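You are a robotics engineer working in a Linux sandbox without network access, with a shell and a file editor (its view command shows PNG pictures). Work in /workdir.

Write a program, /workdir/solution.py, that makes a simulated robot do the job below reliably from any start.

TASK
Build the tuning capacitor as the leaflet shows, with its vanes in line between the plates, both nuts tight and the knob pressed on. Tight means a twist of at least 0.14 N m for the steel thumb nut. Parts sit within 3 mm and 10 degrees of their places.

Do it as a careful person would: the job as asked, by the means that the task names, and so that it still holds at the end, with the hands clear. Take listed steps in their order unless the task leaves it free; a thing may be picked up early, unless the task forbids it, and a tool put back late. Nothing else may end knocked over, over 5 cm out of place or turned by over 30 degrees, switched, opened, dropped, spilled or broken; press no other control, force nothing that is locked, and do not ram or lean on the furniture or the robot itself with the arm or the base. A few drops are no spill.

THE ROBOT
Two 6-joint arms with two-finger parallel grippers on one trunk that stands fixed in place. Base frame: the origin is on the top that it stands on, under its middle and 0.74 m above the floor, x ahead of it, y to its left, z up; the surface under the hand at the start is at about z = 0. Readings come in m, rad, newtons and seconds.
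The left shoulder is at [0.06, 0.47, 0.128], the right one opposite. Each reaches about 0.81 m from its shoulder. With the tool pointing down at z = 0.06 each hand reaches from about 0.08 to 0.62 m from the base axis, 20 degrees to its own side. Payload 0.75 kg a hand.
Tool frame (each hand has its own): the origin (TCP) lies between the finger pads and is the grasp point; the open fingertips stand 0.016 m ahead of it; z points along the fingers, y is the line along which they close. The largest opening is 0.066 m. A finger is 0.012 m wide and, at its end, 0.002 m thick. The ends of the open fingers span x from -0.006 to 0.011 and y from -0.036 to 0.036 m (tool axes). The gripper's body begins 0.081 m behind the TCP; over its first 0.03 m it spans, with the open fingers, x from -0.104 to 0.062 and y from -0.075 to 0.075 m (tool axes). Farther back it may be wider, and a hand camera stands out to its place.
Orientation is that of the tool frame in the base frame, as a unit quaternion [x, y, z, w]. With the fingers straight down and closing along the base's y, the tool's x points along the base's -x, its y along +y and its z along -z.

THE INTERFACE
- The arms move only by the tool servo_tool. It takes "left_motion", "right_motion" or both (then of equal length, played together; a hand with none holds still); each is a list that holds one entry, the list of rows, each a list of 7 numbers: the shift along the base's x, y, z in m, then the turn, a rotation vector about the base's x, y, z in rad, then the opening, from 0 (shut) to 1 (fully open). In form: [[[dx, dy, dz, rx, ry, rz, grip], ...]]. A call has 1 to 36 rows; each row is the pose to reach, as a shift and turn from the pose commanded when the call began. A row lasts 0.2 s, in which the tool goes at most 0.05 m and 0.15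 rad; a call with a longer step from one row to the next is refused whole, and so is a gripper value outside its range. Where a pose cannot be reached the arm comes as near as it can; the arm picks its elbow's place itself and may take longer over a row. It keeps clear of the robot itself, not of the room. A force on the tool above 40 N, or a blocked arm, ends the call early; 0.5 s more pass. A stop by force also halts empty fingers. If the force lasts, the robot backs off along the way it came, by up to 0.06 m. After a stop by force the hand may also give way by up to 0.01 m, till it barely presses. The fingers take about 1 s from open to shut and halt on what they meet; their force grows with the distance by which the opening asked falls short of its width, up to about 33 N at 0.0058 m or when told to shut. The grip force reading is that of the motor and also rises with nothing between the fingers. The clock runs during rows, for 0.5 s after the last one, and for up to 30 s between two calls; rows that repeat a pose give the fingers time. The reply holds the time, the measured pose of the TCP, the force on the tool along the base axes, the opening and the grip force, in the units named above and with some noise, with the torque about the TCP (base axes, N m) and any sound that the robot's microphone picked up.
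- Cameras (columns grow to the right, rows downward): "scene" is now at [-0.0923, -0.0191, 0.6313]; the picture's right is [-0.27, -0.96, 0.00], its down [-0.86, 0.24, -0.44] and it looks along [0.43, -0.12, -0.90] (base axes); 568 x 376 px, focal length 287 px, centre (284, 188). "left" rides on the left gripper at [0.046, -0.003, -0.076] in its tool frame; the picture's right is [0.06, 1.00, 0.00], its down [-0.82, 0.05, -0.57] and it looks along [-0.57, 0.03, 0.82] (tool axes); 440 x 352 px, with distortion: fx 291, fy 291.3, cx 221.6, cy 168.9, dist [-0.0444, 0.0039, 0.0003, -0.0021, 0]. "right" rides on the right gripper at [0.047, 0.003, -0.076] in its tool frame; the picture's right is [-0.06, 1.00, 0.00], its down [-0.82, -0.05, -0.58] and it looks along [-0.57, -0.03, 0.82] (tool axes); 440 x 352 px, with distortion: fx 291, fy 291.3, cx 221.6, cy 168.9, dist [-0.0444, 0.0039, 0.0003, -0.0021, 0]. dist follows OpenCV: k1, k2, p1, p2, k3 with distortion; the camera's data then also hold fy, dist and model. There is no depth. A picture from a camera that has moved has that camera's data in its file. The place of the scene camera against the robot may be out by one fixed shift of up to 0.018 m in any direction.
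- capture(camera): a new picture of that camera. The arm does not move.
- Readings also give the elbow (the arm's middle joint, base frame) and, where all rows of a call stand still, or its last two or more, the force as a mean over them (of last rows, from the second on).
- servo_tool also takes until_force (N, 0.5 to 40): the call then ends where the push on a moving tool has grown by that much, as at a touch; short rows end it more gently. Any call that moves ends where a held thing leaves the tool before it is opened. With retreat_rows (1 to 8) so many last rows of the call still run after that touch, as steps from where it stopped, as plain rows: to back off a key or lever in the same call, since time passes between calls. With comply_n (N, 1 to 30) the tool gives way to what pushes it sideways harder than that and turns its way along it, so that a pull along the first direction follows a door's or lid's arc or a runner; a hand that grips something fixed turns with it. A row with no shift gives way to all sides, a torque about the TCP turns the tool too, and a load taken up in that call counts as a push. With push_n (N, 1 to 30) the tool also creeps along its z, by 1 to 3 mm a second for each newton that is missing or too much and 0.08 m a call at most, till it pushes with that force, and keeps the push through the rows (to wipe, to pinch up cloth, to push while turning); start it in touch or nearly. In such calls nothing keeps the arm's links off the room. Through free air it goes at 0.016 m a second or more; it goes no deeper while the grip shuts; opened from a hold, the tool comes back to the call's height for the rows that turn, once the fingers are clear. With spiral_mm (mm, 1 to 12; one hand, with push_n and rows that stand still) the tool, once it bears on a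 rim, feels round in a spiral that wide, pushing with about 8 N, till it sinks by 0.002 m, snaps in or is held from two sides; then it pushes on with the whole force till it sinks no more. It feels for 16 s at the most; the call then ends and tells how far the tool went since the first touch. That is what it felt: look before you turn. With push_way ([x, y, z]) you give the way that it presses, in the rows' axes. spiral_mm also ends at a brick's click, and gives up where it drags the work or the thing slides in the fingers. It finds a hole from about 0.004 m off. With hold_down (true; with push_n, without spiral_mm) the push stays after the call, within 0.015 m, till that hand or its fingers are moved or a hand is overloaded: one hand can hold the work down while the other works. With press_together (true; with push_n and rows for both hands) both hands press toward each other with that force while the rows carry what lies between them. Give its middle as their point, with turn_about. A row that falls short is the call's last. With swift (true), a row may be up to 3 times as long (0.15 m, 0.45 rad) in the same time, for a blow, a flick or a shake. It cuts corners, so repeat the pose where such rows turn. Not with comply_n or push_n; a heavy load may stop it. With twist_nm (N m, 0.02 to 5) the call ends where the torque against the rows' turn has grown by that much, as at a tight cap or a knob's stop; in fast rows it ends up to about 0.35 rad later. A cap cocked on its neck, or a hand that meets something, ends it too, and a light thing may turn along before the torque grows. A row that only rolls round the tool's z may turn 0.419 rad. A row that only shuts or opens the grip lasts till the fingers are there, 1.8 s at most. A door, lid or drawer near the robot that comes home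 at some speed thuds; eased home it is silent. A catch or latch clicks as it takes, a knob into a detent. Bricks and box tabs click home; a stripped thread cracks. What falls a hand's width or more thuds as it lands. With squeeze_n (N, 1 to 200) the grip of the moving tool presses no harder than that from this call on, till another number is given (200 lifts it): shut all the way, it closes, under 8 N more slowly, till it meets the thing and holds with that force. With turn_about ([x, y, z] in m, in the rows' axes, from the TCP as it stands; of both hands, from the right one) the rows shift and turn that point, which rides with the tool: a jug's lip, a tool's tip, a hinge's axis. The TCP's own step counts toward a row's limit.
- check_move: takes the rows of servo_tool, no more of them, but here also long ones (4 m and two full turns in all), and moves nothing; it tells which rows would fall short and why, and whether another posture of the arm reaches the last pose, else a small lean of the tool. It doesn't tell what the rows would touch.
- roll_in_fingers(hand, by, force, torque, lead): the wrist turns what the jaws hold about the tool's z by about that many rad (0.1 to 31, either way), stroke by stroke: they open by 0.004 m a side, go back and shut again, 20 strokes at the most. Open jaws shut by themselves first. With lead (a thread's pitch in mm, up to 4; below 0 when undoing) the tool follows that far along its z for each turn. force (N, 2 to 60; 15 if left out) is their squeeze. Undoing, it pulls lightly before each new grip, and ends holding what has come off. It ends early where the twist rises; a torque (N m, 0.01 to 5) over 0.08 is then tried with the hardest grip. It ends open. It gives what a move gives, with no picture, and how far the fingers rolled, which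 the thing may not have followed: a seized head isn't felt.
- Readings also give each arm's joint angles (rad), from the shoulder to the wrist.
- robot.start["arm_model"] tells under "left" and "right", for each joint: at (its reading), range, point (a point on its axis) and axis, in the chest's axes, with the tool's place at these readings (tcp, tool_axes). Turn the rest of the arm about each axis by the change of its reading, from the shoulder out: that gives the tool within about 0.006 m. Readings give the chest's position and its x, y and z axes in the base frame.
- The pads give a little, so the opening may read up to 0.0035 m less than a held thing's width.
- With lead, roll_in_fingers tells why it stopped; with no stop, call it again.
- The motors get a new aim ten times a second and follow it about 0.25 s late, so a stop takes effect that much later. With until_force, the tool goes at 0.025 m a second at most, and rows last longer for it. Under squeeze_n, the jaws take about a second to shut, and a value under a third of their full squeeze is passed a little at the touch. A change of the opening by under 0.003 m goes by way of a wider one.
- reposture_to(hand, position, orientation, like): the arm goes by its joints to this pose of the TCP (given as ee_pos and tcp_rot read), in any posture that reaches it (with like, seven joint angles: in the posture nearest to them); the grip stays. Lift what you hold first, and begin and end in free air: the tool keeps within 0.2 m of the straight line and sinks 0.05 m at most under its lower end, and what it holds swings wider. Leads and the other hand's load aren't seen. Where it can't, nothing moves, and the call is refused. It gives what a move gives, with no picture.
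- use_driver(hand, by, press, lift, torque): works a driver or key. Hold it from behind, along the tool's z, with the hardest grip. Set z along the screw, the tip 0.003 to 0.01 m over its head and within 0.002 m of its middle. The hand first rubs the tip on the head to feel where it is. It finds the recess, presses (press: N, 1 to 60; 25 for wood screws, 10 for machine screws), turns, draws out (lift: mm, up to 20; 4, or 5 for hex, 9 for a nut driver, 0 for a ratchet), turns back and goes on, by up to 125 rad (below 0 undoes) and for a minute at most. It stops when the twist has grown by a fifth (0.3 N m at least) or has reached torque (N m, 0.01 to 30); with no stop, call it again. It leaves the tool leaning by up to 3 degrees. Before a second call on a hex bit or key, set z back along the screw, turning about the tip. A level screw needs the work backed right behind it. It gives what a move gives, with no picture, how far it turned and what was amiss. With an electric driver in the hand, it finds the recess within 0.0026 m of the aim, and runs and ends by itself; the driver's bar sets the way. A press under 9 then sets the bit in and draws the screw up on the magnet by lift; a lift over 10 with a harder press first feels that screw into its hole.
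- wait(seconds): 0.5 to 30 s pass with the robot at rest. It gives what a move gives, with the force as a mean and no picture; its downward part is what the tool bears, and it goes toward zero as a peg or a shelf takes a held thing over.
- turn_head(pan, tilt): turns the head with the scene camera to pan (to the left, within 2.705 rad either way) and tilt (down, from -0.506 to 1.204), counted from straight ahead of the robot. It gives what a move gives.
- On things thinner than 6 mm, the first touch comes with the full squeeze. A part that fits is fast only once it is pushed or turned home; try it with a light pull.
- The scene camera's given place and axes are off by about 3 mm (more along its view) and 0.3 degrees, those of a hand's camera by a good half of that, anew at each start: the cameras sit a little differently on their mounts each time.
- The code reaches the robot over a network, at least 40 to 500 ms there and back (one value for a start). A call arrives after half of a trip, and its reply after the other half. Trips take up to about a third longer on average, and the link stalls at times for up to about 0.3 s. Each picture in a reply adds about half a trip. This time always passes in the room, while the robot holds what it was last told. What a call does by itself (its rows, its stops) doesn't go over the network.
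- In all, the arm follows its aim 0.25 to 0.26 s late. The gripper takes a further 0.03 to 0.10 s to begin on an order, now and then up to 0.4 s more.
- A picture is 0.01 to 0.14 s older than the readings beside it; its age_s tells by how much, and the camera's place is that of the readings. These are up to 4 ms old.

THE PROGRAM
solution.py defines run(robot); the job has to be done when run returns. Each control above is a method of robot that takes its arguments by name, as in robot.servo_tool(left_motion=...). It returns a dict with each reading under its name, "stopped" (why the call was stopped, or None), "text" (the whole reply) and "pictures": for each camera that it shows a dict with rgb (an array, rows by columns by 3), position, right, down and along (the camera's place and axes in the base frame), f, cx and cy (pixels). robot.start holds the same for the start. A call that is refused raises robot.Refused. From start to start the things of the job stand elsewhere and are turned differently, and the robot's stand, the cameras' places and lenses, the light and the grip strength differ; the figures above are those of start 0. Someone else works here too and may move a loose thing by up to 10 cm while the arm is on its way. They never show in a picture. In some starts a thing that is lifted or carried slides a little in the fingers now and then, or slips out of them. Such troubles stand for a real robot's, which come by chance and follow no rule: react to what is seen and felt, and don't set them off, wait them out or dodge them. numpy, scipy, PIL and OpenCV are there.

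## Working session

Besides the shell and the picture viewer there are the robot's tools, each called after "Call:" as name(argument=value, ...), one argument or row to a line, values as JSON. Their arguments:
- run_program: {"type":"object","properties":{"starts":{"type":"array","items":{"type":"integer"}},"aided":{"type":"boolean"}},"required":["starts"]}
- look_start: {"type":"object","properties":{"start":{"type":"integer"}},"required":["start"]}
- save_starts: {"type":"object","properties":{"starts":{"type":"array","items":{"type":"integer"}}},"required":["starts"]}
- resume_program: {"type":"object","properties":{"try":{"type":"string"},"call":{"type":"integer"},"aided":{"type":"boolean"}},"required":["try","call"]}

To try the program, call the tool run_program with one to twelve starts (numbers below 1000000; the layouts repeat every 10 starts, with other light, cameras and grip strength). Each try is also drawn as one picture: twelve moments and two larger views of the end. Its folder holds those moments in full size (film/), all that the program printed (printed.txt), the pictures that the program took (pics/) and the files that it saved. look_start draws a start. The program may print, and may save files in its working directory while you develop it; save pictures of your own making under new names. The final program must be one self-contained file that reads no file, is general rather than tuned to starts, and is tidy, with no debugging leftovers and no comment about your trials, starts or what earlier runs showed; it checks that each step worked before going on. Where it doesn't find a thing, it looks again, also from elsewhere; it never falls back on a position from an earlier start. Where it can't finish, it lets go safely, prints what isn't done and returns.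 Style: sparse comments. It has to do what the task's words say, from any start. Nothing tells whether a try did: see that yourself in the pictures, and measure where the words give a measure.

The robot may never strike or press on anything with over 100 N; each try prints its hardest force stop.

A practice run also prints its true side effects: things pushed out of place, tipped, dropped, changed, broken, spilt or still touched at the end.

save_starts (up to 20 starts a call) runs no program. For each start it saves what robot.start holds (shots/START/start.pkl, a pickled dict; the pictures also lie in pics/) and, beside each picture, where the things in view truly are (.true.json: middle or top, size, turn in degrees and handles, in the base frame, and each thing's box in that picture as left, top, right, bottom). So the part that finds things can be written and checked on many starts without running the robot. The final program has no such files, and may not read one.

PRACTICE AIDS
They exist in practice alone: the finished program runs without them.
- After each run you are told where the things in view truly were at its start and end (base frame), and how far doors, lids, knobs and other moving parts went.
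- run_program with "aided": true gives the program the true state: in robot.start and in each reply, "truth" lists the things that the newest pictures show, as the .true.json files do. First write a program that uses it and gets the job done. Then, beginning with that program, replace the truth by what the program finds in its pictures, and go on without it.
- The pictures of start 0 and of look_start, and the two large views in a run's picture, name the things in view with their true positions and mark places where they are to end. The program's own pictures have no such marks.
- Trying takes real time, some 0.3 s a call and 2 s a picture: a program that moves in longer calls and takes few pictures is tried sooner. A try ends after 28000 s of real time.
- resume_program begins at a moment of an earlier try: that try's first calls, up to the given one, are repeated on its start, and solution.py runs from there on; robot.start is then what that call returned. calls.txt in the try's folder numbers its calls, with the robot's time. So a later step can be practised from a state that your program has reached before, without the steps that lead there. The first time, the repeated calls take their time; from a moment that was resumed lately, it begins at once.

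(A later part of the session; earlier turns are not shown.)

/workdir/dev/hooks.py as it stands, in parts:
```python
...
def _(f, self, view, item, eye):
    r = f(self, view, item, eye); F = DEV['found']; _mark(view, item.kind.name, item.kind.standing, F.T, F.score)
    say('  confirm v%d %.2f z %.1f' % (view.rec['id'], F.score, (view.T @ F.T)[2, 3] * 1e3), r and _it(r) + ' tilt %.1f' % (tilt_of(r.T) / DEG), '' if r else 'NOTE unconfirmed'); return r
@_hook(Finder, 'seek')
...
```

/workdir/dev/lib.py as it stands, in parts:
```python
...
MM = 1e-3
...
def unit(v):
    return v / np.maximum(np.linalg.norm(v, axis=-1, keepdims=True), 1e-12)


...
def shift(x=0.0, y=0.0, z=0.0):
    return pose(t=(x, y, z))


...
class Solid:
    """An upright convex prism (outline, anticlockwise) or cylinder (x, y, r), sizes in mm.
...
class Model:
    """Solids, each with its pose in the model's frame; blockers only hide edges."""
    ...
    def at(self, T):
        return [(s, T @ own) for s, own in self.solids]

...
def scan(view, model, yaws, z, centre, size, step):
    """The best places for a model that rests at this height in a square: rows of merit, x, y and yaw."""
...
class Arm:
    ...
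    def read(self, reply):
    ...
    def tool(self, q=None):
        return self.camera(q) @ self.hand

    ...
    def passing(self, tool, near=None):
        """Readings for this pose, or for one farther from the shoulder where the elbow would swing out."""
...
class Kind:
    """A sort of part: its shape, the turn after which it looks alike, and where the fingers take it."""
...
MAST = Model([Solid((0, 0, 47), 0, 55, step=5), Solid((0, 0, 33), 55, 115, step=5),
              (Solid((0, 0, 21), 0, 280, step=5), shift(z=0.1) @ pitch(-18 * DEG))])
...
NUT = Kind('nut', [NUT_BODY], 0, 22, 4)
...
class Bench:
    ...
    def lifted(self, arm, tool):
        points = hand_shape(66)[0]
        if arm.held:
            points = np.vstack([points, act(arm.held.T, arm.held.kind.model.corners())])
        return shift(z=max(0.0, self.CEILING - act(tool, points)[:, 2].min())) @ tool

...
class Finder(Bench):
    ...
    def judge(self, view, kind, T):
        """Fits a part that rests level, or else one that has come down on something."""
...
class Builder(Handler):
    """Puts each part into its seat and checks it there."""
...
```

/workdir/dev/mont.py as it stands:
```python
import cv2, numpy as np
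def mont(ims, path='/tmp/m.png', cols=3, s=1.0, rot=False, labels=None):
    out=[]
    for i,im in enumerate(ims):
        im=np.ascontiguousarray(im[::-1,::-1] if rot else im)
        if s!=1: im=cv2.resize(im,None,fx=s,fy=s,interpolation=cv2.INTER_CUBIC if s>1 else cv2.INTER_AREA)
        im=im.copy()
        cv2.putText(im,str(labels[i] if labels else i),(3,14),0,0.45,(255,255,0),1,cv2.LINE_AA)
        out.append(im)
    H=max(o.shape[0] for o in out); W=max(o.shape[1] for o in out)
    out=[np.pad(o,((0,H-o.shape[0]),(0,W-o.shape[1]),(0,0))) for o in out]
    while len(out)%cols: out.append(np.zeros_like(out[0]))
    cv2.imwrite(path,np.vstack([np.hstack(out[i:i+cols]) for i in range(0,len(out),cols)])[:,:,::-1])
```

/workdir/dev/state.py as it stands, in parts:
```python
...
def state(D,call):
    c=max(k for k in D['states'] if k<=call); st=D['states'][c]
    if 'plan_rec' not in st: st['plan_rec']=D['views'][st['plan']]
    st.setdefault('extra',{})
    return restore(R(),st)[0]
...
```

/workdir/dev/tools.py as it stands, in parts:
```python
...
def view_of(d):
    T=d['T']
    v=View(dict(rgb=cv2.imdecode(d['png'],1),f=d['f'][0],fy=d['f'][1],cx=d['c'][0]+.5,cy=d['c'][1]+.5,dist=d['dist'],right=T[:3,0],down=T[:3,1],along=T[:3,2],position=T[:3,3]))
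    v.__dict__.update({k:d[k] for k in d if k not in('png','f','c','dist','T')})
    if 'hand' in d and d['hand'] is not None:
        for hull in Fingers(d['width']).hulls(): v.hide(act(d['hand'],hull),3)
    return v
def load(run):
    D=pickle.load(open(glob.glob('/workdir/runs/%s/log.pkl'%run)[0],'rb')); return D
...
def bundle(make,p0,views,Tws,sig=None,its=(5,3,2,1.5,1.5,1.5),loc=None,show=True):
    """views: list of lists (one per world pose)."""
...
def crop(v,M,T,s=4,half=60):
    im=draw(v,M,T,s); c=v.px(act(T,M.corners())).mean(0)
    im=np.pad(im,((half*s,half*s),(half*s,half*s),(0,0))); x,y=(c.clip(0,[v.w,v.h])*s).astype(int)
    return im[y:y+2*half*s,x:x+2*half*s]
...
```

```bash
cd /workdir; cat dev/events.py; python3 dev/events.py 022 2>&1 | cut -c1-220 | head -150
```

```text
"""python3 dev/events.py 011 [starts] -> unusual events of a run"""
import sys, re, glob, numpy as np
run = sys.argv[1]
for f in sorted(glob.glob('/workdir/runs/%s_start*/printed.txt' % run), key=lambda f: int(re.findall(r'start(\d+)', f)[0])):
    s = re.findall(r'start(\d+)', f)[0]
    if len(sys.argv) > 2 and s not in sys.argv[2:]: continue
    print('==', s); step = ''; n = 0
    for l in open(f):
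        l = l.rstrip(); out = None
        nums = lambda t: np.array([float(x) for x in re.findall(r'-?\d+\.?\d*(?:e-?\d+)?', t)])
        if 'STEP' in l: step = l.split('STEP')[1].strip(); n = 0
        elif ' held v' in l:
            by = nums(re.findall(r'by \[(.*?)\]', l)[0]); sc = float(l.split(' held ')[1].split()[1])
            if np.abs(by[:3]).max() > 2.5 or np.abs(by[3:]).max() > 80 or sc < 0.42: out = l.split(' at ')[0] + ' by ' + str(by.round())
        elif 'approach' in l:
            if l.endswith('None'): out = l
            else:
                a = nums(re.findall(r'\[(.*?)\]', l)[1]); b = nums(re.findall(r'array\(\[(.*?)\]', l)[0])
                if np.linalg.norm(a[:2] - b[:2]) > 12 or 'lying' in l: out = re.sub(r'np.float\d+|array', '', l)
        elif 'refine' in l and float(l.split('refine ')[1].split()[1]) < 0.5: out = l[:60]
        elif ' jaws ' in l and float(l.split('jaws ')[1].split()[0]) < 5: out = l
        elif '!!' in l and 'torque grew' not in l or 'RELAY' in l or 'NOTE' in l: out = l
        elif not l.startswith(('[', ' ', '--', 'real')) and l: out = l
        if out:
            n += 1
            if n <= 6: print('  %-9s' % step, re.sub(r' +', ' ', out)[:135])
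== 70
  13 plate  [612 950s] held v186 0.93 w41.6 by [ 0. -0. 3. -6. 57. 5.]
  14 sleeve [652 1015s] held v197 0.62 w11.9 by [-1. 0. 4. 1. 35. -0.]
  17 nut    [853 1392s] NOTE tighten 0.22 friction 0.050 twist 0.290
  18 nut    [979 1668s] NOTE tighten 0.21833333333333335 friction 0.055 twist 0.290
  19 knob   [1016 1726s] !! servo_tool None ['heard: snap']
  20 line   [1026 1738s] NOTE VANES v271 0.98 n63 -0.2
  20 line   BUILT
== 71
  15 sleeve [689 1026s] approach v212 right [ 403.85 -328.64 0. ] ('lying sleeve', (0.82), ([ 396.68, -326.61, -0.59]), -172)
  15 sleeve [700 1041s] RELAY right lying sleeve lean 0
  15 sleeve [716 1080s] approach v218 right [ 275.36 -219.04 9. ] ('lying sleeve', (0.68), ([ 270.97, -217.44, 9.22]), 73)
  15 sleeve [729 1097s] held v221 1.00 w13.7 by [ -3. -0. 7. 2. -13. -5.]
  15 sleeve [730 1100s] RELAY right lying sleeve lean -22
  15 sleeve [747 1147s] approach v224 right [ 247.59 -252.31 9. ] ('lying sleeve', (0.67), ([ 250.08, -254.35, 8.4 ]), 46)
  17 nut    [964 1560s] NOTE tighten 0.19333333333333336 friction 0.040 twist 0.010
  17 nut    [980 1585s] NOTE tighten 0.22 friction 0.040 twist 0.300
  18 nut    [1106 1858s] NOTE tighten 0.22 friction 0.040 twist 0.280
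  19 knob   [1146 1920s] !! servo_tool None ['heard: snap']
  20 line   [1156 1931s] NOTE VANES v298 0.98 n64 -0.2
  20 line   BUILT
== 72
  0 shaft   [54 125s] cal v19 True 0.84 n380 cost 7.3 top moved [ 0.01 0.71 -0.04] NOTE foot by [ 1.29 0.41 0.11 -0.16 -0.15 2.1 ]
  9 plate   [442 691s] held v135 0.79 w41.8 by [ 0. 0. 3. -2. 68. -3.]
  10 vane   [480 745s] !! servo_tool stopped in row 8 (right hand): the held thing left the tool; the commanded pose is now the measured one []
  10 vane   the vane slipped out of the fingers
  10 vane   [484 751s] NOTE seek vane [ 268.82 -304.78]
  17 nut    [886 1467s] NOTE tighten 0.21666666666666667 friction 0.060 twist 0.290
  18 nut    [1018 1751s] NOTE tighten 0.21000000000000005 friction 0.060 twist 0.270
  19 knob   [1058 1813s] !! servo_tool None ['heard: snap']
  20 line   [1068 1826s] NOTE VANES v279 0.98 n64 -0.6
  20 line   BUILT
== 73
  14 sleeve [669 891s] held v200 0.71 w12.2 by [ 0. -0. -7. -6. 66. -0.]
  14 sleeve [671 892s] held v201 0.40 w12.1 by [-0. -0. -0. -2. -1. 0.]
  17 nut    [875 1239s] NOTE tighten 0.21333333333333335 friction 0.040 twist 0.250
  18 nut    [991 1482s] NOTE tighten 0.21 friction 0.040 twist 0.310
  19 knob   [1032 1535s] !! servo_tool None ['heard: snap']
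  20 line   [1042 1546s] NOTE VANES v274 0.98 n64 1.8
  20 line   BUILT
== 74
  0 shaft   [40 95s] approach v16 right [ 356.09 -345.38 9. ] None
  2 vane    [152 269s] !! servo_tool stopped in row 9 (right hand): the held thing left the tool; the commanded pose is now the measured one []
  2 vane    the vane slipped out of the fingers
  2 vane    [156 275s] NOTE seek vane [ 88.12 -288.93]
  4 sleeve  [255 418s] refine v79 0.00 n71 [ 350.94 -341.73 8.28] b
  4 sleeve  [255 418s] NOTE grasp failed
  7 sleeve  [397 618s] approach v122 right [ 46.04 -216.49 0. ] ('lying sleeve', (0.66), ([ 44.81, -215.35, -0.25]), -88)
  7 sleeve  [401 624s] refine v123 0.25 n72 [ 44.81 -215.35 -0.25] 
  7 sleeve  [401 624s] NOTE grasp failed
  7 sleeve  [412 667s] approach v126 right [ 46.04 -216.49 0. ] ('lying sleeve', (0.75), ([ 43.59, -215.67, -0.84]), 0)
  7 sleeve  [423 680s] RELAY right lying sleeve lean 0
  7 sleeve  [440 735s] approach v132 right [ 94.2 -271.22 9. ] ('lying sleeve', (0.64), ([ 92.72, -270.65, 8.39]), -15)
  10 vane   [614 981s] !! servo_tool stopped in row 8 (right hand): the held thing left the tool; the commanded pose is now the measured one []
  10 vane   the vane slipped out of the fingers
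  10 vane   [618 987s] NOTE seek vane [ 262.29 -301.36]
  14 sleeve [812 1256s] held v235 0.40 w12.7 by [-0. -0. -0. -1. 3. -0.]
  17 nut    [1051 1643s] NOTE tighten 0.22666666666666668 friction 0.050 twist 0.340
  18 nut    [1077 1673s] !! servo_tool stopped in row 8 (right hand): the held thing left the tool; the commanded pose is now the measured one []
  18 nut    the nut slipped out of the fingers
  18 nut    [1081 1680s] NOTE seek nut [ 89.01 -37.77]
  18 nut    [1094 1699s] approach v294 right [ 60.52 -106.49 -0.11] ('lying nut', (0.55), ([ 68.88, -80.22, -1.24]), 178)
  18 nut    [1101 1706s] confirm v296 0.29 z -1.7 None NOTE unconfirmed
  18 nut    [1104 1711s] approach v297 right [ 61.15 -20.57 0.13] None
  ', DEV['step'], seat.kind.name); checkpoint(self); return f(self, seat)  foot = self.foot; v = f(self); say('scene v%d' % v.rec['id'], '' if foot is self.foot else 'NOTE foot re-found, moved %s' % (log6(inv(
  ', DEV['step'], seat.kind.name); checkpoint(self); return f(self, seat) <run_path>.Trouble: the right arm cannot reach [0.2 0.07 0.17]
  ', DEV['step'], seat.kind.name); checkpoint(self); return f(self, seat) Traceback (most recent call last):
  ', DEV['step'], seat.kind.name); checkpoint(self); return f(self, seat) <run_path>.Trouble: the right arm cannot reach [0.2 0.07 0.17]
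== 75
  0 shaft   [53 114s] cal v19 True 0.84 n377 cost 19.1 top moved [ 0. 1.09 -0.05] NOTE foot by [ 1.64 0.48 0.2 -0.3 -0.24 2.77]
  4 sleeve  [218 316s] held v70 0.67 w12.6 by [ 0. -0. -3. -6. -19. -0.]
  4 sleeve  [230 336s] held v74 0.33 w12.4 by [-0. 0. -0. 0. 3. -0.]
  8 sleeve  [378 518s] refine v120 0.10 n70 [ 391.37 -321.01 -0.21] 
  8 sleeve  [378 518s] NOTE grasp failed
  8 sleeve  [417 600s] held v131 0.99 w12.7 by [ 0. 0. -6. 2. -131. -1.]
  12 sleeve [568 790s] approach v175 right [ 45.02 -269.51 0. ] ('lying sleeve', (0.81), ([ 45.66, -268.85, -0.97]), -1)
  12 sleeve [581 806s] RELAY right lying sleeve lean -22
  17 nut    [897 1317s] NOTE tighten 0.22666666666666666 friction 0.040 twist 0.280
  18 nut    [1039 1581s] NOTE tighten 0.24333333333333332 friction 0.040 twist 0.330
  19 knob   [1076 1629s] !! servo_tool None ['heard: snap']
  20 line   [1086 1640s] NOTE VANES v282 1.00 n64 -0.1
  20 line   BUILT
== 76
  0 shaft   [56 117s] cal v19 True 0.86 n375 cost 14.8 top moved [ 0.17 -0.94 -0.04] NOTE foot by [-1.79 -0.54 -0.13 0.19 0.24 -3.05]
  15 sleeve [716 934s] approach v205 right [ 405.52 -239.36 0. ] ('lying sleeve', (0.89), ([ 401.7 , -242.11, -6.98]), 176)
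  15 sleeve [728 950s] RELAY right lying sleeve lean -35
  17 nut    [948 1326s] NOTE tighten 0.22999999999999998 friction 0.060 twist 0.300
  18 nut    [1072 1577s] NOTE tighten 0.215 friction 0.055 twist 0.280
  19 knob   [1115 1633s] !! servo_tool None ['heard: snap']
  20 line   [1125 1643s] NOTE VANES v278 0.98 n64 -1.5
  20 line   BUILT
== 77
  14 sleeve [629 828s] approach v191 right [399.63 -38.18 0. ] ('lying sleeve', (0.77), ([399.47, -36.43, -0.44]), -169)
  14 sleeve [641 844s] RELAY right lying sleeve lean -22
  14 sleeve [673 915s] held v201 0.41 w12.2 by [-0. 0. -0. 1. 3. 0.]
  14 sleeve [675 917s] held v202 0.41 w12.2 by [ 0. -0. 0. 0. 2. 0.]
  14 sleeve [679 922s] held v203 0.41 w12.2 by [ 0. -0. 0. -1. 1. 0.]
  17 nut    [886 1250s] NOTE tighten 0.21999999999999997 friction 0.040 twist 0.270
  18 nut    [1010 1475s] NOTE tighten 0.21833333333333335 friction 0.045 twist 0.320
  19 knob   [1050 1528s] !! servo_tool None ['heard: snap']
  20 line   [1060 1538s] NOTE VANES v276 1.00 n64 0.0
  20 line   BUILT
== 78
  17 nut    [883 1332s] NOTE tighten 0.21333333333333337 friction 0.050 twist 0.280
  18 nut    [1008 1595s] NOTE tighten 0.22999999999999998 friction 0.040 twist 0.300
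  19 knob   [1047 1646s] !! servo_tool None ['heard: snap']
  20 line   [1057 1658s] NOTE VANES v273 0.97 n63 -2.2
  20 line   BUILT
== 79
  4 sleeve  [215 373s] refine v68 0.00 n71 [ 363.09 -311.89 8.96] b
  4 sleeve  [215 373s] NOTE grasp failed
  4 sleeve  [250 459s] held v77 0.38 w12.2 by [-0. -0. -0. -1. -2. -0.]
  17 nut    [894 1532s] NOTE tighten 0.225 friction 0.055 twist 0.310
  18 nut    [1012 1803s] NOTE tighten 0.2133333333333333 friction 0.040 twist 0.250
  19 knob   [1056 1870s] !! servo_tool None ['heard: snap']
  20 line   [1066 1883s] NOTE VANES v282 0.96 n64 -0.1
  20 line   BUILT
== 83
  17 nut    [842 1164s] NOTE tighten 0.22000000000000006 friction 0.050 twist 0.270
  18 nut    [976 1432s] NOTE tighten 0.21666666666666667 friction 0.060 twist 0.280
  19 knob   [1014 1481s] !! servo_tool None ['heard: snap']
  20 line   [1024 1491s] NOTE VANES v271 0.97 n64 0.6
  20 line   BUILT
== 84
  7 sleeve  [349 594s] refine v112 0.38 n71 [ 42.69 -216.71 -0.15] 
  7 sleeve  [349 594s] NOTE grasp failed
  7 sleeve  [363 644s] approach v116 left [ 88.64 175.51 9. ] None
  7 sleeve  [372 689s] approach v119 right [ 44.33 -216.4 0. ] ('lying sleeve', (0.64), ([ 43.6 , -217.12, -0.25]), -94)
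  7 sleeve  [376 697s] refine v120 0.32 n72 [ 43.6 -217.12 -0.25] 
  7 sleeve  [376 697s] NOTE grasp failed
  15 sleeve [752 1409s] approach v227 right [ 42.8 -219.75 -0.19] ('lying sleeve', (1.0), ([ 42.88, -216.64, -0.94]), -1)
  15 sleeve [761 1424s] NOTE grasp failed
  15 sleeve [772 1459s] approach v232 right [ 44.17 -215.94 0. ] ('lying sleeve', (0.69), ([ 43.53, -216.4 , -0.18]), 87)
  15 sleeve [776 1467s] refine v233 0.33 n56 [ 43.53 -216.4 -0.18]
  15 sleeve [776 1467s] NOTE grasp failed
  15 sleeve [787 1497s] approach v236 right [ 44.17 -215.94 0. ] ('lying sleeve', (0.71), ([ 41.52, -216.17, 8.95]), 86)
  17 nut    [1027 2015s] NOTE tighten 0.21333333333333335 friction 0.060 twist 0.270
  18 nut    [1149 2312s] NOTE tighten 0.21666666666666667 friction 0.040 twist 0.280
  19 knob   [1188 2376s] !! servo_tool None ['heard: snap']
  20 line   [1198 2389s] NOTE VANES v315 0.98 n64 -0.2
  20 line   BUILT
```

```bash
cd /workdir; cat dev/tools.py dev/state.py dev/show.py; ls dev; ls runs | tail -30
```

```text
import sys,pickle,glob,os; sys.path.insert(0,'/workdir/dev')
exec(''.join(open(f).read() for f in sorted(glob.glob('/workdir/src/*.py'))))
from mont import mont
np.set_printoptions(precision=2,suppress=True,linewidth=190)
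def draw(v,model,T,s=2,im=None,col=(255,0,255)):
    if im is None:
        im=(255*(v.rgb/255.)**0.75).astype(np.uint8)
        im=cv2.resize(im,None,fx=s,fy=s,interpolation=cv2.INTER_CUBIC)
    E=shown_edges(model,T); uv,n,ok=across(v,T,E)
    for p in uv[ok]: cv2.circle(im,tuple(int(x) for x in np.rint((p+0.5)*s-0.5)),1 if s>2 else 0,col,-1)
    return im
def view_of(d):
    T=d['T']
    v=View(dict(rgb=cv2.imdecode(d['png'],1),f=d['f'][0],fy=d['f'][1],cx=d['c'][0]+.5,cy=d['c'][1]+.5,dist=d['dist'],right=T[:3,0],down=T[:3,1],along=T[:3,2],position=T[:3,3]))
    v.__dict__.update({k:d[k] for k in d if k not in('png','f','c','dist','T')})
    if 'hand' in d and d['hand'] is not None:
        for hull in Fingers(d['width']).hulls(): v.hide(act(d['hand'],hull),3)
    return v
def load(run):
    D=pickle.load(open(glob.glob('/workdir/runs/%s/log.pkl'%run)[0],'rb')); return D
def rect(v,T,a,b,s=5,grid=10):
    xs,ys=np.meshgrid(np.arange(-a,a,1/s),np.arange(b,-b,-1/s))
    uv=v.project(act(T,np.stack([xs,ys,0*xs],-1)*MM))
    im=(255*(v.sample(uv).clip(0,255)/255.)**.7).astype(np.uint8)
    for k in range(-int(a//grid),int(a//grid)+1):
        for j in range(-int(b//grid),int(b//grid)+1):
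            cv2.circle(im,(int((k*grid+a)*s),int((b-j*grid)*s)),2 if k==0 or j==0 else 1,(0,255,0),-1)
    return im
def bundle(make,p0,views,Tws,sig=None,its=(5,3,2,1.5,1.5,1.5),loc=None,show=True):
    """views: list of lists (one per world pose)."""
    names=list(p0); p=np.array([p0[k] for k in names],float); p00=p.copy()
    sig=np.array([(sig or {}).get(k,1.0) for k in names])
    loc=np.sqrt(np.diag(spread(.25,.25,.15,.15) if loc is None else loc))
    flat=[(g,v) for g,vs in enumerate(views) for v in vs]
    Tws=list(Tws); dl=np.zeros((len(flat),6)); n=len(p); G=len(Tws); N=n+6*G+6*len(flat)
    for reach in its:
        M=make(**dict(zip(names,p))); Ms=[make(**dict(zip(names,p+1e-3*e))) for e in np.eye(n)]
        H=np.zeros((N,N)); b=np.zeros(N); res=[]
        for k,(g,v) in enumerate(flat):
            T=inv(v.T)@Tws[g]@exp6(dl[k]); eye=inv(T)[:3,3]
            A=M.edges(eye); on=A[:,6]>0; uv,nr,ok=across(v,T,A); on&=ok
            if on.sum()<5: continue
            f,w=find_edges(v,uv[on],nr[on],reach); r=((f-uv[on])*nr[on]).sum(1)
            J=np.zeros((on.sum(),N))
            for i,m in enumerate(Ms):
                B=m.edges(eye)
                if len(B)==len(A): J[:,i]=((v.px(act(T,B[on,:3]))-uv[on])*nr[on]).sum(1)/1e-3
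            for i,d in enumerate(np.eye(6)*1e-5):
                J[:,n+6*g+i]=J[:,n+6*G+6*k+i]=((v.px(act(T@exp6(d),A[on,:3]))-uv[on])*nr[on]).sum(1)/1e-5
            u=w/(1+(r/max(.35,reach/4))**2)/.4
            H+=(J.T*u)@J; b+=J.T@(u*r); res.append((w*(abs(r)<.8)).mean())
        W=np.r_[sig**-2,np.tile(np.r_[[.02]*3,.003,.003,.1]**-2,G),np.tile(loc**-2,len(flat))]
        b-=W*np.r_[p-p00,np.zeros(6*G),dl.ravel()]; H+=np.diag(W)
        x=np.linalg.solve(H,b); p+=x[:n]; dl+=x[n+6*G:].reshape(-1,6)
        Tws=[T@exp6(x[n+6*g:n+6*g+6]) for g,T in enumerate(Tws)]
    sd=np.sqrt(np.diag(np.linalg.inv(H)))[:n]
    if show:
        print(' '.join('%s=%.2f(%.2f)'%t for t in zip(names,p,sd))); print('scores',np.array(res)); print('poses',[log6(T)*1e3 for T in Tws]); print('local rms',dl.std(0)*1e3)
    M=make(**dict(zip(names,p)))
    return M,[(v,inv(v.T)@Tws[g]@exp6(dl[k])) for k,(g,v) in enumerate(flat)]
def crop(v,M,T,s=4,half=60):
    im=draw(v,M,T,s); c=v.px(act(T,M.corners())).mean(0)
    im=np.pad(im,((half*s,half*s),(half*s,half*s),(0,0))); x,y=(c.clip(0,[v.w,v.h])*s).astype(int)
    return im[y:y+2*half*s,x:x+2*half*s]
def show(run,ids,s=1.5,cols=3,marks=True):
    D=load(run) if isinstance(run,str) else run; ims=[]
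    for i in ids:
        d=D['views'][i]; im=(255*(cv2.imdecode(d['png'],1)/255.)**.8).astype(np.uint8)
        im=cv2.resize(im,None,fx=s,fy=s,interpolation=cv2.INTER_CUBIC)
        for F in d['fits'] if marks else ():
            for p in F['uv']: cv2.circle(im,tuple(int(x) for x in np.rint((p+.5)*s-.5)),0 if s<2.5 else 1,(255,0,255) if F['label']=='held' else (0,255,0),-1)
        cv2.putText(im,'v%d %s'%(i,d['tag']),(5,16),0,.55,(255,255,0),1); ims.append(im)
    h=max(i.shape[0] for i in ims); w=max(i.shape[1] for i in ims)
    ims=[np.pad(i,((0,h-i.shape[0]),(0,w-i.shape[1]),(0,0))) for i in ims]; ims+=[ims[0]*0]*(-len(ims)%cols)
    cv2.imwrite('/tmp/m.png',np.vstack([np.hstack(ims[k:k+cols]) for k in range(0,len(ims),cols)])[...,::-1])
exec(open('/workdir/dev/tools.py').read())
src=open('/workdir/dev/hooks.py').read()
exec(src[src.index('_KINDS ='):src.index("@_hook(Builder, 'install')")])
_keep=lambda *a:None
DEV={}
class R:
    start={}
    Refused=Exception
    def check_move(self,**k): return dict(text='')
def state(D,call):
    c=max(k for k in D['states'] if k<=call); st=D['states'][c]
    if 'plan_rec' not in st: st['plan_rec']=D['views'][st['plan']]
    st.setdefault('extra',{})
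    return restore(R(),st)[0]
if __name__=='__main__':
    D=load('018_start37'); h=state(D,609); v=view_of(D['views'][182])
    item=Item(SLEEVE,shift(.2305,-.4406,0)); h.items=[i for i in h.items if not i.matches(item,.02)]+[item]
    room=h.room(item); arm=h.arms[1]; arm.q=D['views'][182]['q']
    for cost,a,grip in sorted(h.grips(item,[arm],room,v),key=lambda o:o[0])[:16]:
        T=item.T@grip; print('%.2f'%cost,round(yaw_of(T@DOWN)/DEG),round(lean_of(T)/DEG),'%.2f'%h.clutter(v,item,T), len(h.put_poses(a,h.todo[0],inv(grip),room)))
exec(open('/workdir/dev/tools.py').read())
a=sys.argv; show(a[1],[int(x) for x in a[2].split(',')],float(a[3]) if len(a)>3 else 1.2,int(a[4]) if len(a)>4 else 3, len(a)<6)
an1.py
an10.py
an11.py
an12.py
an13.py
an2.pkl
an2.py
an3.py
an4.py
an5.py
an6.py
an7.py
an8.py
an9.py
base0.py
build.py
drop.py
dry.py
events.py
exp1.py
exp2.py
exp3.py
exp4.py
exp5.py
exp6.py
exp7.py
exp_nut.py
full.py
geo1.py
geo2.pkl
geo2.py
geo3.py
geo4.py
heldcrops.py
heldseq.py
hooks.py
kin0.py
lib.py
mkres.py
mkset.py
mont.py
probe_body.py
setlib.py
shaft0.py
shaft1.py
show.py
state.py
t_all.py
t_full.py
t_shaft.py
tools.py
vis0.py
020_start24
020_start25
020_start26
020_start27
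020_start28
020_start29
021_start50
021_start51
021_start52
021_start53
021_start54
021_start55
021_start56
021_start57
021_start58
021_start59
021_start63
021_start65
022_start70
022_start71
022_start72
022_start73
022_start74
022_start75
022_start76
022_start77
022_start78
022_start79
022_start83
022_start84
```

```bash
cd /workdir; grep -n "" runs/022_start74/printed.txt | awk -F: '$1>0' | sed -n '/STEP 18/,$p' | grep -E "sighted|confirm|approach|refine|held v|grasp|RELAY|relayed|survey|truth" | head -60 | cut -c1-230; grep -l "lying nut" runs/017*/printed.txt; grep -h -A12 "INJECT drop nut" runs/017*/printed.txt | grep -E "truth" | grep -o "nut([^)]*)" | tr '\n' ' '
```

```text
762:[1061 1655s]   sighted v285 nut(88,-39,8,0.89) nut(69,-47,8,0.63) lying nut(72,-25,9,0.59)
763:[1064 1658s]   confirm v286 1.00 z 7.7 nut(88,-38,8,1.00) tilt 0.0 
764:[1064 1658s]   approach v286 right [ 88.56 -39.46   8.85] ('nut', np.float32(1.0), array([ 88.33, -38.57,   8.75]), 0)
765:[1065 1658s]   grasp right nut(88,-38,8,1.00) yaw 120 lean 0
766:[1068 1661s]   refine v287 1.00 n63 [ 88.13 -38.89   8.81] by [-0.2  -0.32  0.07 -0.28  0.39  0.  ]
767:[1070 1663s]   refine v288 0.94 n63 [ 88.3  -38.7    8.38] by [ 0.17  0.19 -0.43  0.08  0.22  0.  ]
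771:[1076 1671s]   held v289 0.91 w19.3 at [-0.05 -0.03 20.17] by [ 0.27 -0.03 -0.   -0.12 -0.73  0.  ] in foot [-97.94  23.28  -0.4 ]
776:[1081 1680s] survey v290 knob(90,-117,8,1.00) nut(116,-21,9,0.95)
778:[1084 1686s]   sighted v291 lying nut(61,-20,0,0.90) lying nut(60,-106,0,0.85) lying nut(116,-25,8,0.79) lying nut(50,71,0,0.72)
779:[1088 1693s]   sighted v292
780:[1091 1695s]   sighted v293 lying nut(70,-81,9,0.55)
781:[1094 1699s]   confirm v294 0.55 z -1.2 lying nut(68,-80,-1,0.55) tilt 0.1 
782:[1094 1699s]   approach v294 right [  60.52 -106.49   -0.11] ('lying nut', np.float32(0.55), array([ 68.88, -80.22,  -1.24]), 178)
783:[1098 1702s]   sighted v295 lying nut(57,-13,0,0.85)
784:[1101 1706s]   confirm v296 0.29 z -1.7 None NOTE unconfirmed
785:[1101 1706s]   sighted v296
786:[1104 1711s]   sighted v297 lying nut(57,-15,0,0.67) lying nut(73,-46,9,0.61)
787:[1104 1711s]   approach v297 right [ 61.15 -20.57   0.13] None
789:[1106 1717s] survey v298 knob(90,-117,8,1.00) nut(116,-21,9,0.95) lying nut(50,71,0,0.72) lying nut(68,-80,-1,0.55)
790:[1110 1724s]   sighted v299 lying nut(117,-18,9,0.75)
791:[1113 1727s]   confirm v300 0.31 z 8.4 None NOTE unconfirmed
792:[1113 1727s]   sighted v300 nut(116,-21,7,0.84)
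793:[1116 1730s]   confirm v301 0.75 z 5.0 nut(115,-22,8,0.68) tilt 0.0 
794:[1116 1730s]   approach v301 right [116.89 -21.81   9.04] ('nut', np.float32(0.68), array([115.58, -22.75,   8.44]), 0)
795:[1117 1730s]   grasp right nut(115,-22,8,0.68) yaw 15 lean 20
796:[1120 1734s]   refine v302 1.00 n6 [115.33 -22.51   8.27] by [-0.25  0.23 -0.17  0.02 -0.01  0.  ]
797:[1122 1736s]   refine v303 0.71 n63 [115.6  -22.11   6.3 ] by [ 0.27  0.41 -1.97 -0.02 -1.72 -0.  ]
801:[1134 1751s]   held v304 0.46 w19.2 at [ 0.6   0.58 22.62] by [-0.77  0.58  0.21  0.92  2.67 -0.33] in foot [-69.9   41.15  -2.39]
802:[1135 1753s]   RELAY right nut lean 20
806:[1142 1770s]   relayed to [94.22 42.77  9.  ]
809:[1144 1775s] survey v305 knob(90,-117,8,1.00) nut(91,43,8,0.98) lying nut(50,71,0,0.72) lying nut(68,-80,-1,0.55)
810:[1148 1785s]   sighted v306 nut(92,44,7,0.86) lying nut(63,70,9,0.55)
811:[1151 1788s]   confirm v307 0.71 z 4.9 nut(92,43,8,0.68) tilt 0.0 
812:[1151 1788s]   approach v307 right [91.96 43.89  8.81] ('nut', np.float32(0.68), array([92.34, 43.18,  8.08]), 0)
813:[1152 1788s]   grasp right nut(92,43,8,0.68) yaw 30 lean 0
814:[1155 1794s]   refine v308 0.70 n63 [93.2  44.28  5.33] by [ 0.86  1.1  -2.75  0.53 -0.04  0.  ]
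815:[1157 1795s]   refine v309 0.66 n63 [92.92 44.31  5.17] by [-0.28  0.03 -0.15  0.34 -0.99  0.  ]
819:[1162 1801s]   held v310 0.46 w21.0 at [-0.04 -0.05 21.47] by [ 0.42 -0.05  0.01  0.46 -1.19 -0.  ] in foot [-94.   106.84  -3.55]
821:[1166 1808s]   held v311 0.68 w21.0 at [-0.39 -0.13 22.63] by [-0.35 -0.07  1.16 -1.55 63.75  0.3 ] in foot [-33.44 -37.4  139.44]
823:[1168 1811s]   held v312 0.61 w21.0 at [-0.37 -0.09 22.63] by [ 0.02  0.03 -0.    0.61 -0.48 -0.04] in foot [ 10.64 -55.2  127.36]
828:[1174 1818s]   held v313 0.62 w21.0 at [-0.37 -0.14 22.63] by [ 0.   -0.04  0.    0.26 -0.02 -0.02] in foot [ 10.65 -55.25 109.33]
830:[1176 1820s]   held v314 0.65 w21.0 at [-0.39 -0.19 22.63] by [-0.02 -0.05 -0.    0.2  -0.21 -0.01] in foot [ 10.59 -56.06 105.74]
926:[1277 2076s]   held v327 0.80 w20.3 at [ 0.82  0.05 22.67] by [ 0.33  0.05  2.1  -1.1  31.82 -0.11] in foot [ 11.   -56.04  94.66]
941:[1296 2101s]   held v331 0.52 w20.4 at [ 1.45  0.5  19.91] by [ 0.84  0.5   0.11  1.61  1.21 -0.01] in foot [ 10.45 -56.05  96.34]
970:[1333 2168s] survey v340 knob(90,-117,8,1.00) lying nut(50,71,0,0.72) lying nut(68,-80,-1,0.55)
972:[1336 2173s]   sighted v341 lying nut(307,-106,9,0.63) lying nut(82,-87,9,0.55)
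973:[1340 2177s]   sighted v342
974:[1343 2180s]   sighted v343 lying nut(327,-102,9,0.51)
975:[1346 2183s]   confirm v344 0.36 z 1.1 None NOTE unconfirmed
976:[1346 2183s]   sighted v344
977:[1346 2183s]   approach v344 right [ 307.03 -106.86    9.27] None
979:[1348 2188s] survey v345 knob(90,-117,8,1.00) lying nut(50,71,0,0.72) lying nut(68,-80,-1,0.55) lying nut(82,-87,9,0.55)
980:[1352 2196s]   sighted v346 lying nut(85,102,9,0.52)
982:[1355 2201s]   confirm v347 0.26 z 14.6 None NOTE unconfirmed
983:[1355 2201s]   sighted v347 lying nut(63,107,9,0.77) lying nut(48,43,9,0.62) lying nut(49,81,9,0.53)
984:[1358 2206s]   confirm v348 0.27 z 5.8 None NOTE unconfirmed
985:[1358 2206s]   sighted v348
986:[1358 2206s]   approach v348 right [50.23 71.13 -0.23] None
989:[1360 2212s] survey v349 knob(90,-117,8,1.00) lying nut(68,-80,-1,0.55) lying nut(82,-87,9,0.55)
991:[1361 2212s] survey v350 knob(90,-117,8,1.00) lying nut(68,-80,-1,0.55) lying nut(82,-87,9,0.55)
runs/017_start20/printed.txt
runs/017_start21/printed.txt
runs/017_start22/printed.txt
runs/017_start23/printed.txt
runs/017_start24/printed.txt
runs/017_start25/printed.txt
runs/017_start26/printed.txt
runs/017_start27/printed.txt
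runs/017_start28/printed.txt
runs/017_start29/printed.txt
nut(106,-5,16|-174,0) nut(97,6,16|-81,0) nut(95,-54,16|-90,0) nut(88,44,16|-95,180) nut(95,-54,16|-90,0) nut(97,4,16|-84,0) 
```

```bash
cd /workdir; cat > /tmp/c1.py <<'E'
exec(open('/workdir/dev/tools.py').read())
D=load('022_start74')
ims=[]
for i in (286,288,289,280,301,303,307,309,310,314,315,319,325,326):
    d=D['views'][i]; v=view_of(d)
    fs=[F for F in d['fits'] if F['label'] in('nut','held')]
    F=max(fs,key=lambda F:F['score'])
    c=F['uv'].mean(0); half=45 if F['label']=='nut' else 60
    im=np.pad(v.rgb,((half,half),(half,half),(0,0))); x,y=c.astype(int)
    im=cv2.resize((255*(im[y:y+2*half,x:x+2*half]/255.)**.75).astype(np.uint8),(270,270),interpolation=cv2.INTER_CUBIC)
    cv2.putText(im,'v%d %.2f'%(i,F['score']),(5,16),0,.55,(255,255,0),1); ims.append(im)
ims+=[ims[0]*0]
cv2.imwrite('/tmp/m.png',np.vstack([np.hstack(ims[k:k+5]) for k in (0,5,10)])[...,::-1])
E
python3 /tmp/c1.py
```

```text
(no output)
```

View /tmp/m.png

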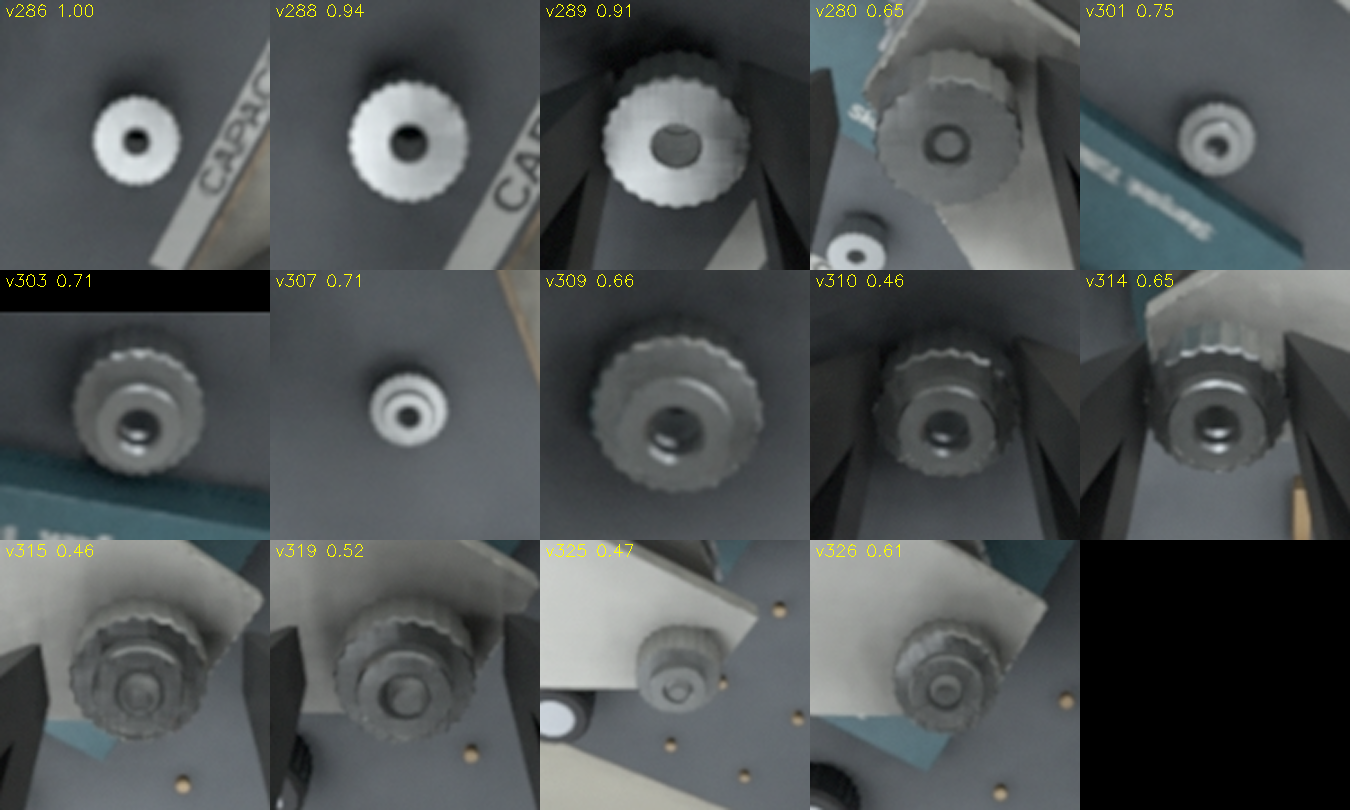

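```bash
cd /workdir; cat > /tmp/c2.py <<'E'
exec(open('/workdir/dev/tools.py').read())
D=load('022_start74')
def make(R,h,r,H,hole):
    return Model([Solid((0,0,R),0,h,(),'tcs',2),Solid((0,0,r),h,H,[(0,0,hole)],'tch',1.5)])
vs=[[view_of(D['views'][i]) for i in g] for g in ((300,301,303),(306,307,308,309))]
M,rows=bundle(make,dict(R=10.6,h=10,r=6.5,H=14,hole=3.2),vs,[shift(.1156,-.0221,.009),shift(.0929,.0443,.009)],sig=dict(H=.05,h=2),its=(3,2,1.5,1.5,1.5,1.5))
ims=[crop(v,M,T,4,34) for v,T in rows]
ims+=[ims[0]*0]
cv2.imwrite('/tmp/m.png',np.vstack([np.hstack(ims[k:k+4]) for k in (0,4)])[...,::-1])
E
python3 /tmp/c2.py; for s in 20 21 22 23 24 25 26 27 28 29; do echo "== $s"; sed -n '/STEP 17/,/STEP 16/p' runs/017_start$s/printed.txt | grep -E "INJECT|truth|PICKED|FAILED" | sed -E 's/truth.*(nut\([^)]*\).*nut\([^)]*\)).*/truth \1/' | cut -c1-150; done
```

```text
R=10.57(0.05) h=10.06(0.15) r=6.76(0.05) H=14.00(0.05) hole=3.33(0.04)
scores [0.85 0.86 0.76 0.93 0.86 0.81 0.68]
poses [array([116.93, -21.81,   8.54,   0.35,  -8.08,   0.04]), array([93.1 , 44.43,  8.93,  1.57, -5.26,  0.1 ])]
local rms [0.18 0.1  0.06 0.19 0.45 0.  ]
== 20
[326 791s] NOTE INJECT drop nut [ 99.76  12.03 149.32]
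[333 805s] truth shaft(395,-235,13|128,100) plate(99,141,20|-93,0) sleeve(373,-145,16|88,0) sleeve(197,-206,16|6,0) plate(179,144,20|-90,0) sleeve(237
PICKED nut
== 21
[326 701s] truth shaft(405,-153,7|23,93) plate(104,147,20|-92,0) sleeve(305,-232,16|-112,0) sleeve(244,-384,7|177,0) plate(179,144,20|-90,0) sleeve(39
[349 766s] NOTE INJECT drop nut [101.77 -53.76 151.03]
[356 778s] truth shaft(405,-153,7|23,93) plate(104,147,20|-92,0) sleeve(305,-232,16|-112,0) sleeve(244,-384,7|177,0) plate(179,144,20|-90,0) sleeve(39
PICKED nut
== 22
[356 801s] NOTE INJECT drop nut [107.37  14.28 149.97]
[363 814s] truth shaft(264,-192,24|-90,101) plate(106,156,20|-95,0) sleeve(45,-208,7|-85,0) sleeve(25,-252,7|171,0) plate(179,144,20|-90,0) sleeve(-18
PICKED nut
== 23
[378 754s] NOTE INJECT drop nut [112.14  -4.63 146.99]
[385 764s] truth shaft(174,-64,74|91,0) plate(99,148,20|-90,0) sleeve(174,44,16|-62,0) sleeve(237,-384,7|-133,0) plate(179,144,20|-90,0) sleeve(372,-1
PICKED nut
== 24
[323 701s] NOTE INJECT drop nut [103.96  19.41 150.07]
[330 711s] truth shaft(310,-171,31|49,109) plate(99,146,20|-89,0) sleeve(187,-439,7|-146,0) sleeve(49,-219,7|-91,90) plate(179,144,20|-90,0) sleeve(23
PICKED nut
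== 25
[379 696s] NOTE INJECT drop nut [102.51   9.35 149.92]
[386 707s] truth nut(97,6,16|-81,0) nut(95,-54,16|-90,0)
PICKED nut
== 26
[354 743s] NOTE INJECT drop nut [ 84.   -36.03 146.69]
[361 753s] truth shaft(337,-190,90|-92,0) plate(15,112,1|-98,180) sleeve(155,-195,16|67,0) plate(180,144,20|-90,0) sleeve(400,-239,7|-94,90) sleeve(27
PICKED nut
== 27
[368 771s] NOTE INJECT drop nut [109.27  14.09 147.61]
[375 781s] truth nut(88,44,16|-95,180) nut(95,-54,16|-90,0)
PICKED nut
== 28
[348 710s] NOTE INJECT drop nut [ 96.47   5.93 147.14]
[355 721s] truth shaft(281,-221,16|-153,93) plate(98,147,20|-89,0) sleeve(112,20,15|138,90) sleeve(177,46,16|-122,0) plate(179,144,20|-90,0) sleeve(27
PICKED nut
== 29
[345 724s] NOTE INJECT drop nut [ 91.01  10.02 152.1 ]
[352 735s] truth shaft(250,-170,16|99,93) plate(109,160,20|-84,0) sleeve(296,-227,15|36,90) sleeve(41,-137,7|-159,0) plate(180,144,20|-90,0) sleeve(37
PICKED nut
```

View /tmp/m.png

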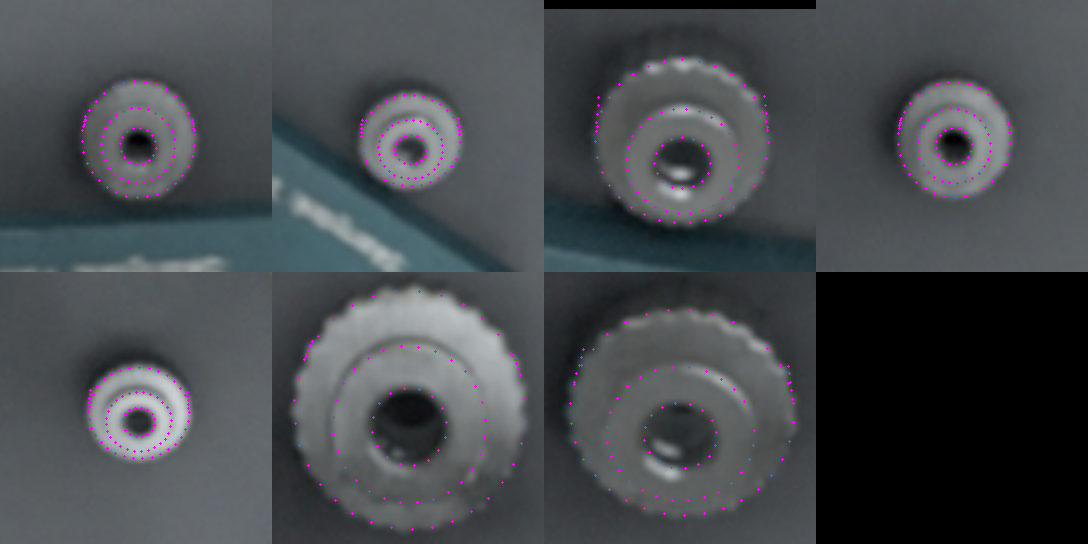

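```bash
cd /workdir; cat > /tmp/c3.py <<'E'
exec(open('/workdir/dev/state.py').read().split("if __name__")[0])
import re
UP=Kind('upturned nut',[Solid((0,0,10.6),0,10,use='tcs',step=2),Solid((0,0,6.8),10,14,[(0,0,3.3)],'tch',1.6)],0,22,4)
rows=[]
for run in sorted(glob.glob('/workdir/runs/02[12]_start*'))+sorted(glob.glob('/workdir/runs/017_start2*')):
    name=os.path.basename(run)
    try: D=load(name)
    except Exception as e: continue
    txt=open(run+'/printed.txt').read()
    ids=[]
    for m in re.finditer(r'confirm v(\d+) \S+ z \S+ nut\((-?\d+),(-?\d+),(-?\d+)',txt):
        ids+=[(int(m[1])-1,m),(int(m[1]),m)]
    if not ids: continue
    try: h=state(D,D['views'][ids[0][0]]['call'])
    except Exception as e:
        h=Builder.__new__(Builder); h.fixtures=MAST.at(np.eye(4)); h.homes=[1]
    out=[]
    for i,m in ids:
        v=view_of(D['views'][i]); p=np.array([int(m[2]),int(m[3])])*MM+.0005; z=.009 if int(m[4])>4 else 0
        sc=[]
        for k in (NUT,UP):
            r=scan(v,k.standing,[0.],z,p,.02,MM)
            sc.append(max(h.judge(v,k,shift(x,y,z)).score for _,x,y,_ in r))
        out.append('%d:%.2f/%.2f'%(i,*sc)); rows.append(sc)
    print(name,*out)
rows=np.array(rows); print(np.sort(rows[:,1]-rows[:,0])[-20:])
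E
python3 /tmp/c3.py
```

```text
021_start50 257:0.91/0.53 258:1.00/0.64 275:0.87/0.58 276:1.00/0.65 280:0.86/0.57 281:0.98/0.60 286:0.89/0.52 287:1.00/0.59
021_start51 271:0.92/0.55 272:0.97/0.61 290:0.92/0.57 291:0.98/0.67
021_start52 234:0.90/0.52 235:0.95/0.64 253:0.90/0.55 254:1.00/0.60
021_start54 249:1.00/0.59 250:0.90/0.56 268:0.90/0.54 269:1.00/0.68
021_start55 251:0.89/0.52 252:0.98/0.65 269:0.92/0.59 270:0.98/0.61
021_start56 243:0.89/0.49 244:1.00/0.67 262:0.84/0.57 263:0.97/0.61
021_start57 255:1.00/0.65 256:0.90/0.52 274:0.81/0.58 275:1.00/0.63
021_start58 242:0.90/0.54 243:1.00/0.64 260:0.85/0.62 261:0.98/0.60
021_start59 246:1.00/0.63 247:0.89/0.53 264:0.86/0.59 265:0.98/0.62
021_start65 242:0.90/0.55 243:0.98/0.60 261:0.89/0.54 262:0.97/0.76
022_start70 225:0.90/0.55 226:1.00/0.62 243:0.87/0.59 244:0.94/0.59
022_start71 251:0.90/0.55 252:1.00/0.61 270:0.92/0.61 271:0.95/0.65
022_start72 231:0.94/0.65 232:0.90/0.53 250:0.90/0.55 251:1.00/0.64
022_start73 227:0.90/0.54 228:1.00/0.62 246:0.87/0.57 247:0.95/0.65
022_start74 264:1.00/0.63 265:0.89/0.54 285:0.90/0.52 286:1.00/0.65 300:0.86/0.84 301:0.70/0.84 306:0.86/0.93 307:0.68/0.84
022_start75 235:0.88/0.49 236:1.00/0.60 253:0.67/0.58 254:0.94/0.60
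022_start76 232:0.89/0.52 233:1.00/0.66 250:0.84/0.59 251:0.94/0.61
022_start77 229:0.95/0.63 230:0.90/0.51 248:0.77/0.61 249:0.94/0.60
022_start78 225:0.92/0.52 226:1.00/0.65 243:0.88/0.61 244:0.98/0.61
022_start79 235:0.97/0.67 236:0.90/0.53 253:0.83/0.57 254:0.85/0.61
022_start83 223:0.89/0.58 224:1.00/0.60 242:0.89/0.56 243:1.00/0.62
022_start84 269:0.87/0.63 270:0.90/0.52 287:0.90/0.52 288:1.00/0.65
017_start20 77:0.90/0.53 78:1.00/0.62 84:0.90/0.54 85:0.98/0.59
017_start21 81:0.89/0.51 82:0.97/0.67 88:0.90/0.56 89:0.98/0.60 95:0.90/0.55 96:1.00/0.62
017_start22 89:1.00/0.62 90:0.87/0.57 96:0.90/0.52 97:1.00/0.61
017_start23 93:0.89/0.51 94:1.00/0.59 100:0.92/0.58 101:0.90/0.58
017_start24 81:0.87/0.52 82:0.98/0.66 88:0.97/0.65 89:0.87/0.64
017_start25 91:0.91/0.53 92:1.00/0.64 98:0.90/0.56 99:1.00/0.60
017_start26 84:1.00/0.59 85:0.92/0.54 91:0.88/0.62 92:0.97/0.60
017_start27 89:0.89/0.53 90:1.00/0.62 96:0.92/0.52 97:0.95/0.58
017_start28 85:0.98/0.63 86:0.89/0.53 92:0.91/0.51 93:0.97/0.68
017_start29 83:0.98/0.61 84:0.87/0.57 90:0.97/0.64 91:0.90/0.57
[-0.29 -0.28 -0.28 -0.27 -0.27 -0.26 -0.26 -0.25 -0.25 -0.24 -0.24 -0.23 -0.23 -0.21 -0.16 -0.08 -0.01  0.07  0.14  0.16]
```

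```bash
cd /workdir; cat > /tmp/c4.py <<'E'
exec(open('/workdir/dev/state.py').read().split("if __name__")[0])
D=load('022_start74'); h=state(D,10**6); arm=h.arms[1]
m=D['moves'][-1]; print(m['side'],m['q'],m['path'][-1],m['call'],m['miss']*1e3)
arm.q=m['q']; T=arm.tool(); print(T[:3,3],h.lifted(arm,T)[:3,3], arm.chain.limits.T)
for d in (0,.005,.01,.02):
    inward=unit((arm.shoulder-T[:3,3])*[1,1,0]); print(d,arm.passing(shift(*inward*d)@h.lifted(arm,T),arm.q))
E
python3 /tmp/c4.py; tail -42 runs/022_start74/printed.txt | cut -c1-200 | grep -v "^    " | head -40
```

```text
right [ 1.32  0.9   0.35 -0.01  1.87 -0.24] [ 1.32  0.88  0.38 -0.01  1.85 -0.25] 1513 [ -0.42   0.09  -4.7  -13.04   6.73  -1.68]
[0.2  0.06 0.16] [0.2  0.06 0.17] [[-3.05 -1.82  0.03 -3.05 -1.83 -3.05]
 [ 3.05  1.22  3.11  3.05  2.2   3.05]]
0 None
0.005 [ 1.32  0.85  0.43 -0.01  1.84 -0.24]
0.01 [ 1.32  0.79  0.54 -0.01  1.79 -0.24]
0.02 [ 1.32  0.71  0.68 -0.01  1.73 -0.24]
  File "solution.py", line 2063, in _
  File "solution.py", line 1139, in overview
  File "solution.py", line 1093, in park
  File "solution.py", line 1083, in go
  File "solution.py", line 691, in move
  File "solution.py", line 687, in route
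  File "solution.py", line 671, in line
<run_path>.Trouble: the right arm cannot reach [0.2  0.07 0.17]
Traceback (most recent call last):
  File "solution.py", line 2208, in run
  File "solution.py", line 2003, in withdraw
  File "solution.py", line 1093, in park
  File "solution.py", line 1083, in go
  File "solution.py", line 691, in move
  File "solution.py", line 687, in route
  File "solution.py", line 671, in line
<run_path>.Trouble: the right arm cannot reach [0.2  0.07 0.17]
real 6236.1556940078735 cpu 463.858210877
--------------------------------------------------------------------------------------------------------------------------------------------------------------------------------------------------------
```

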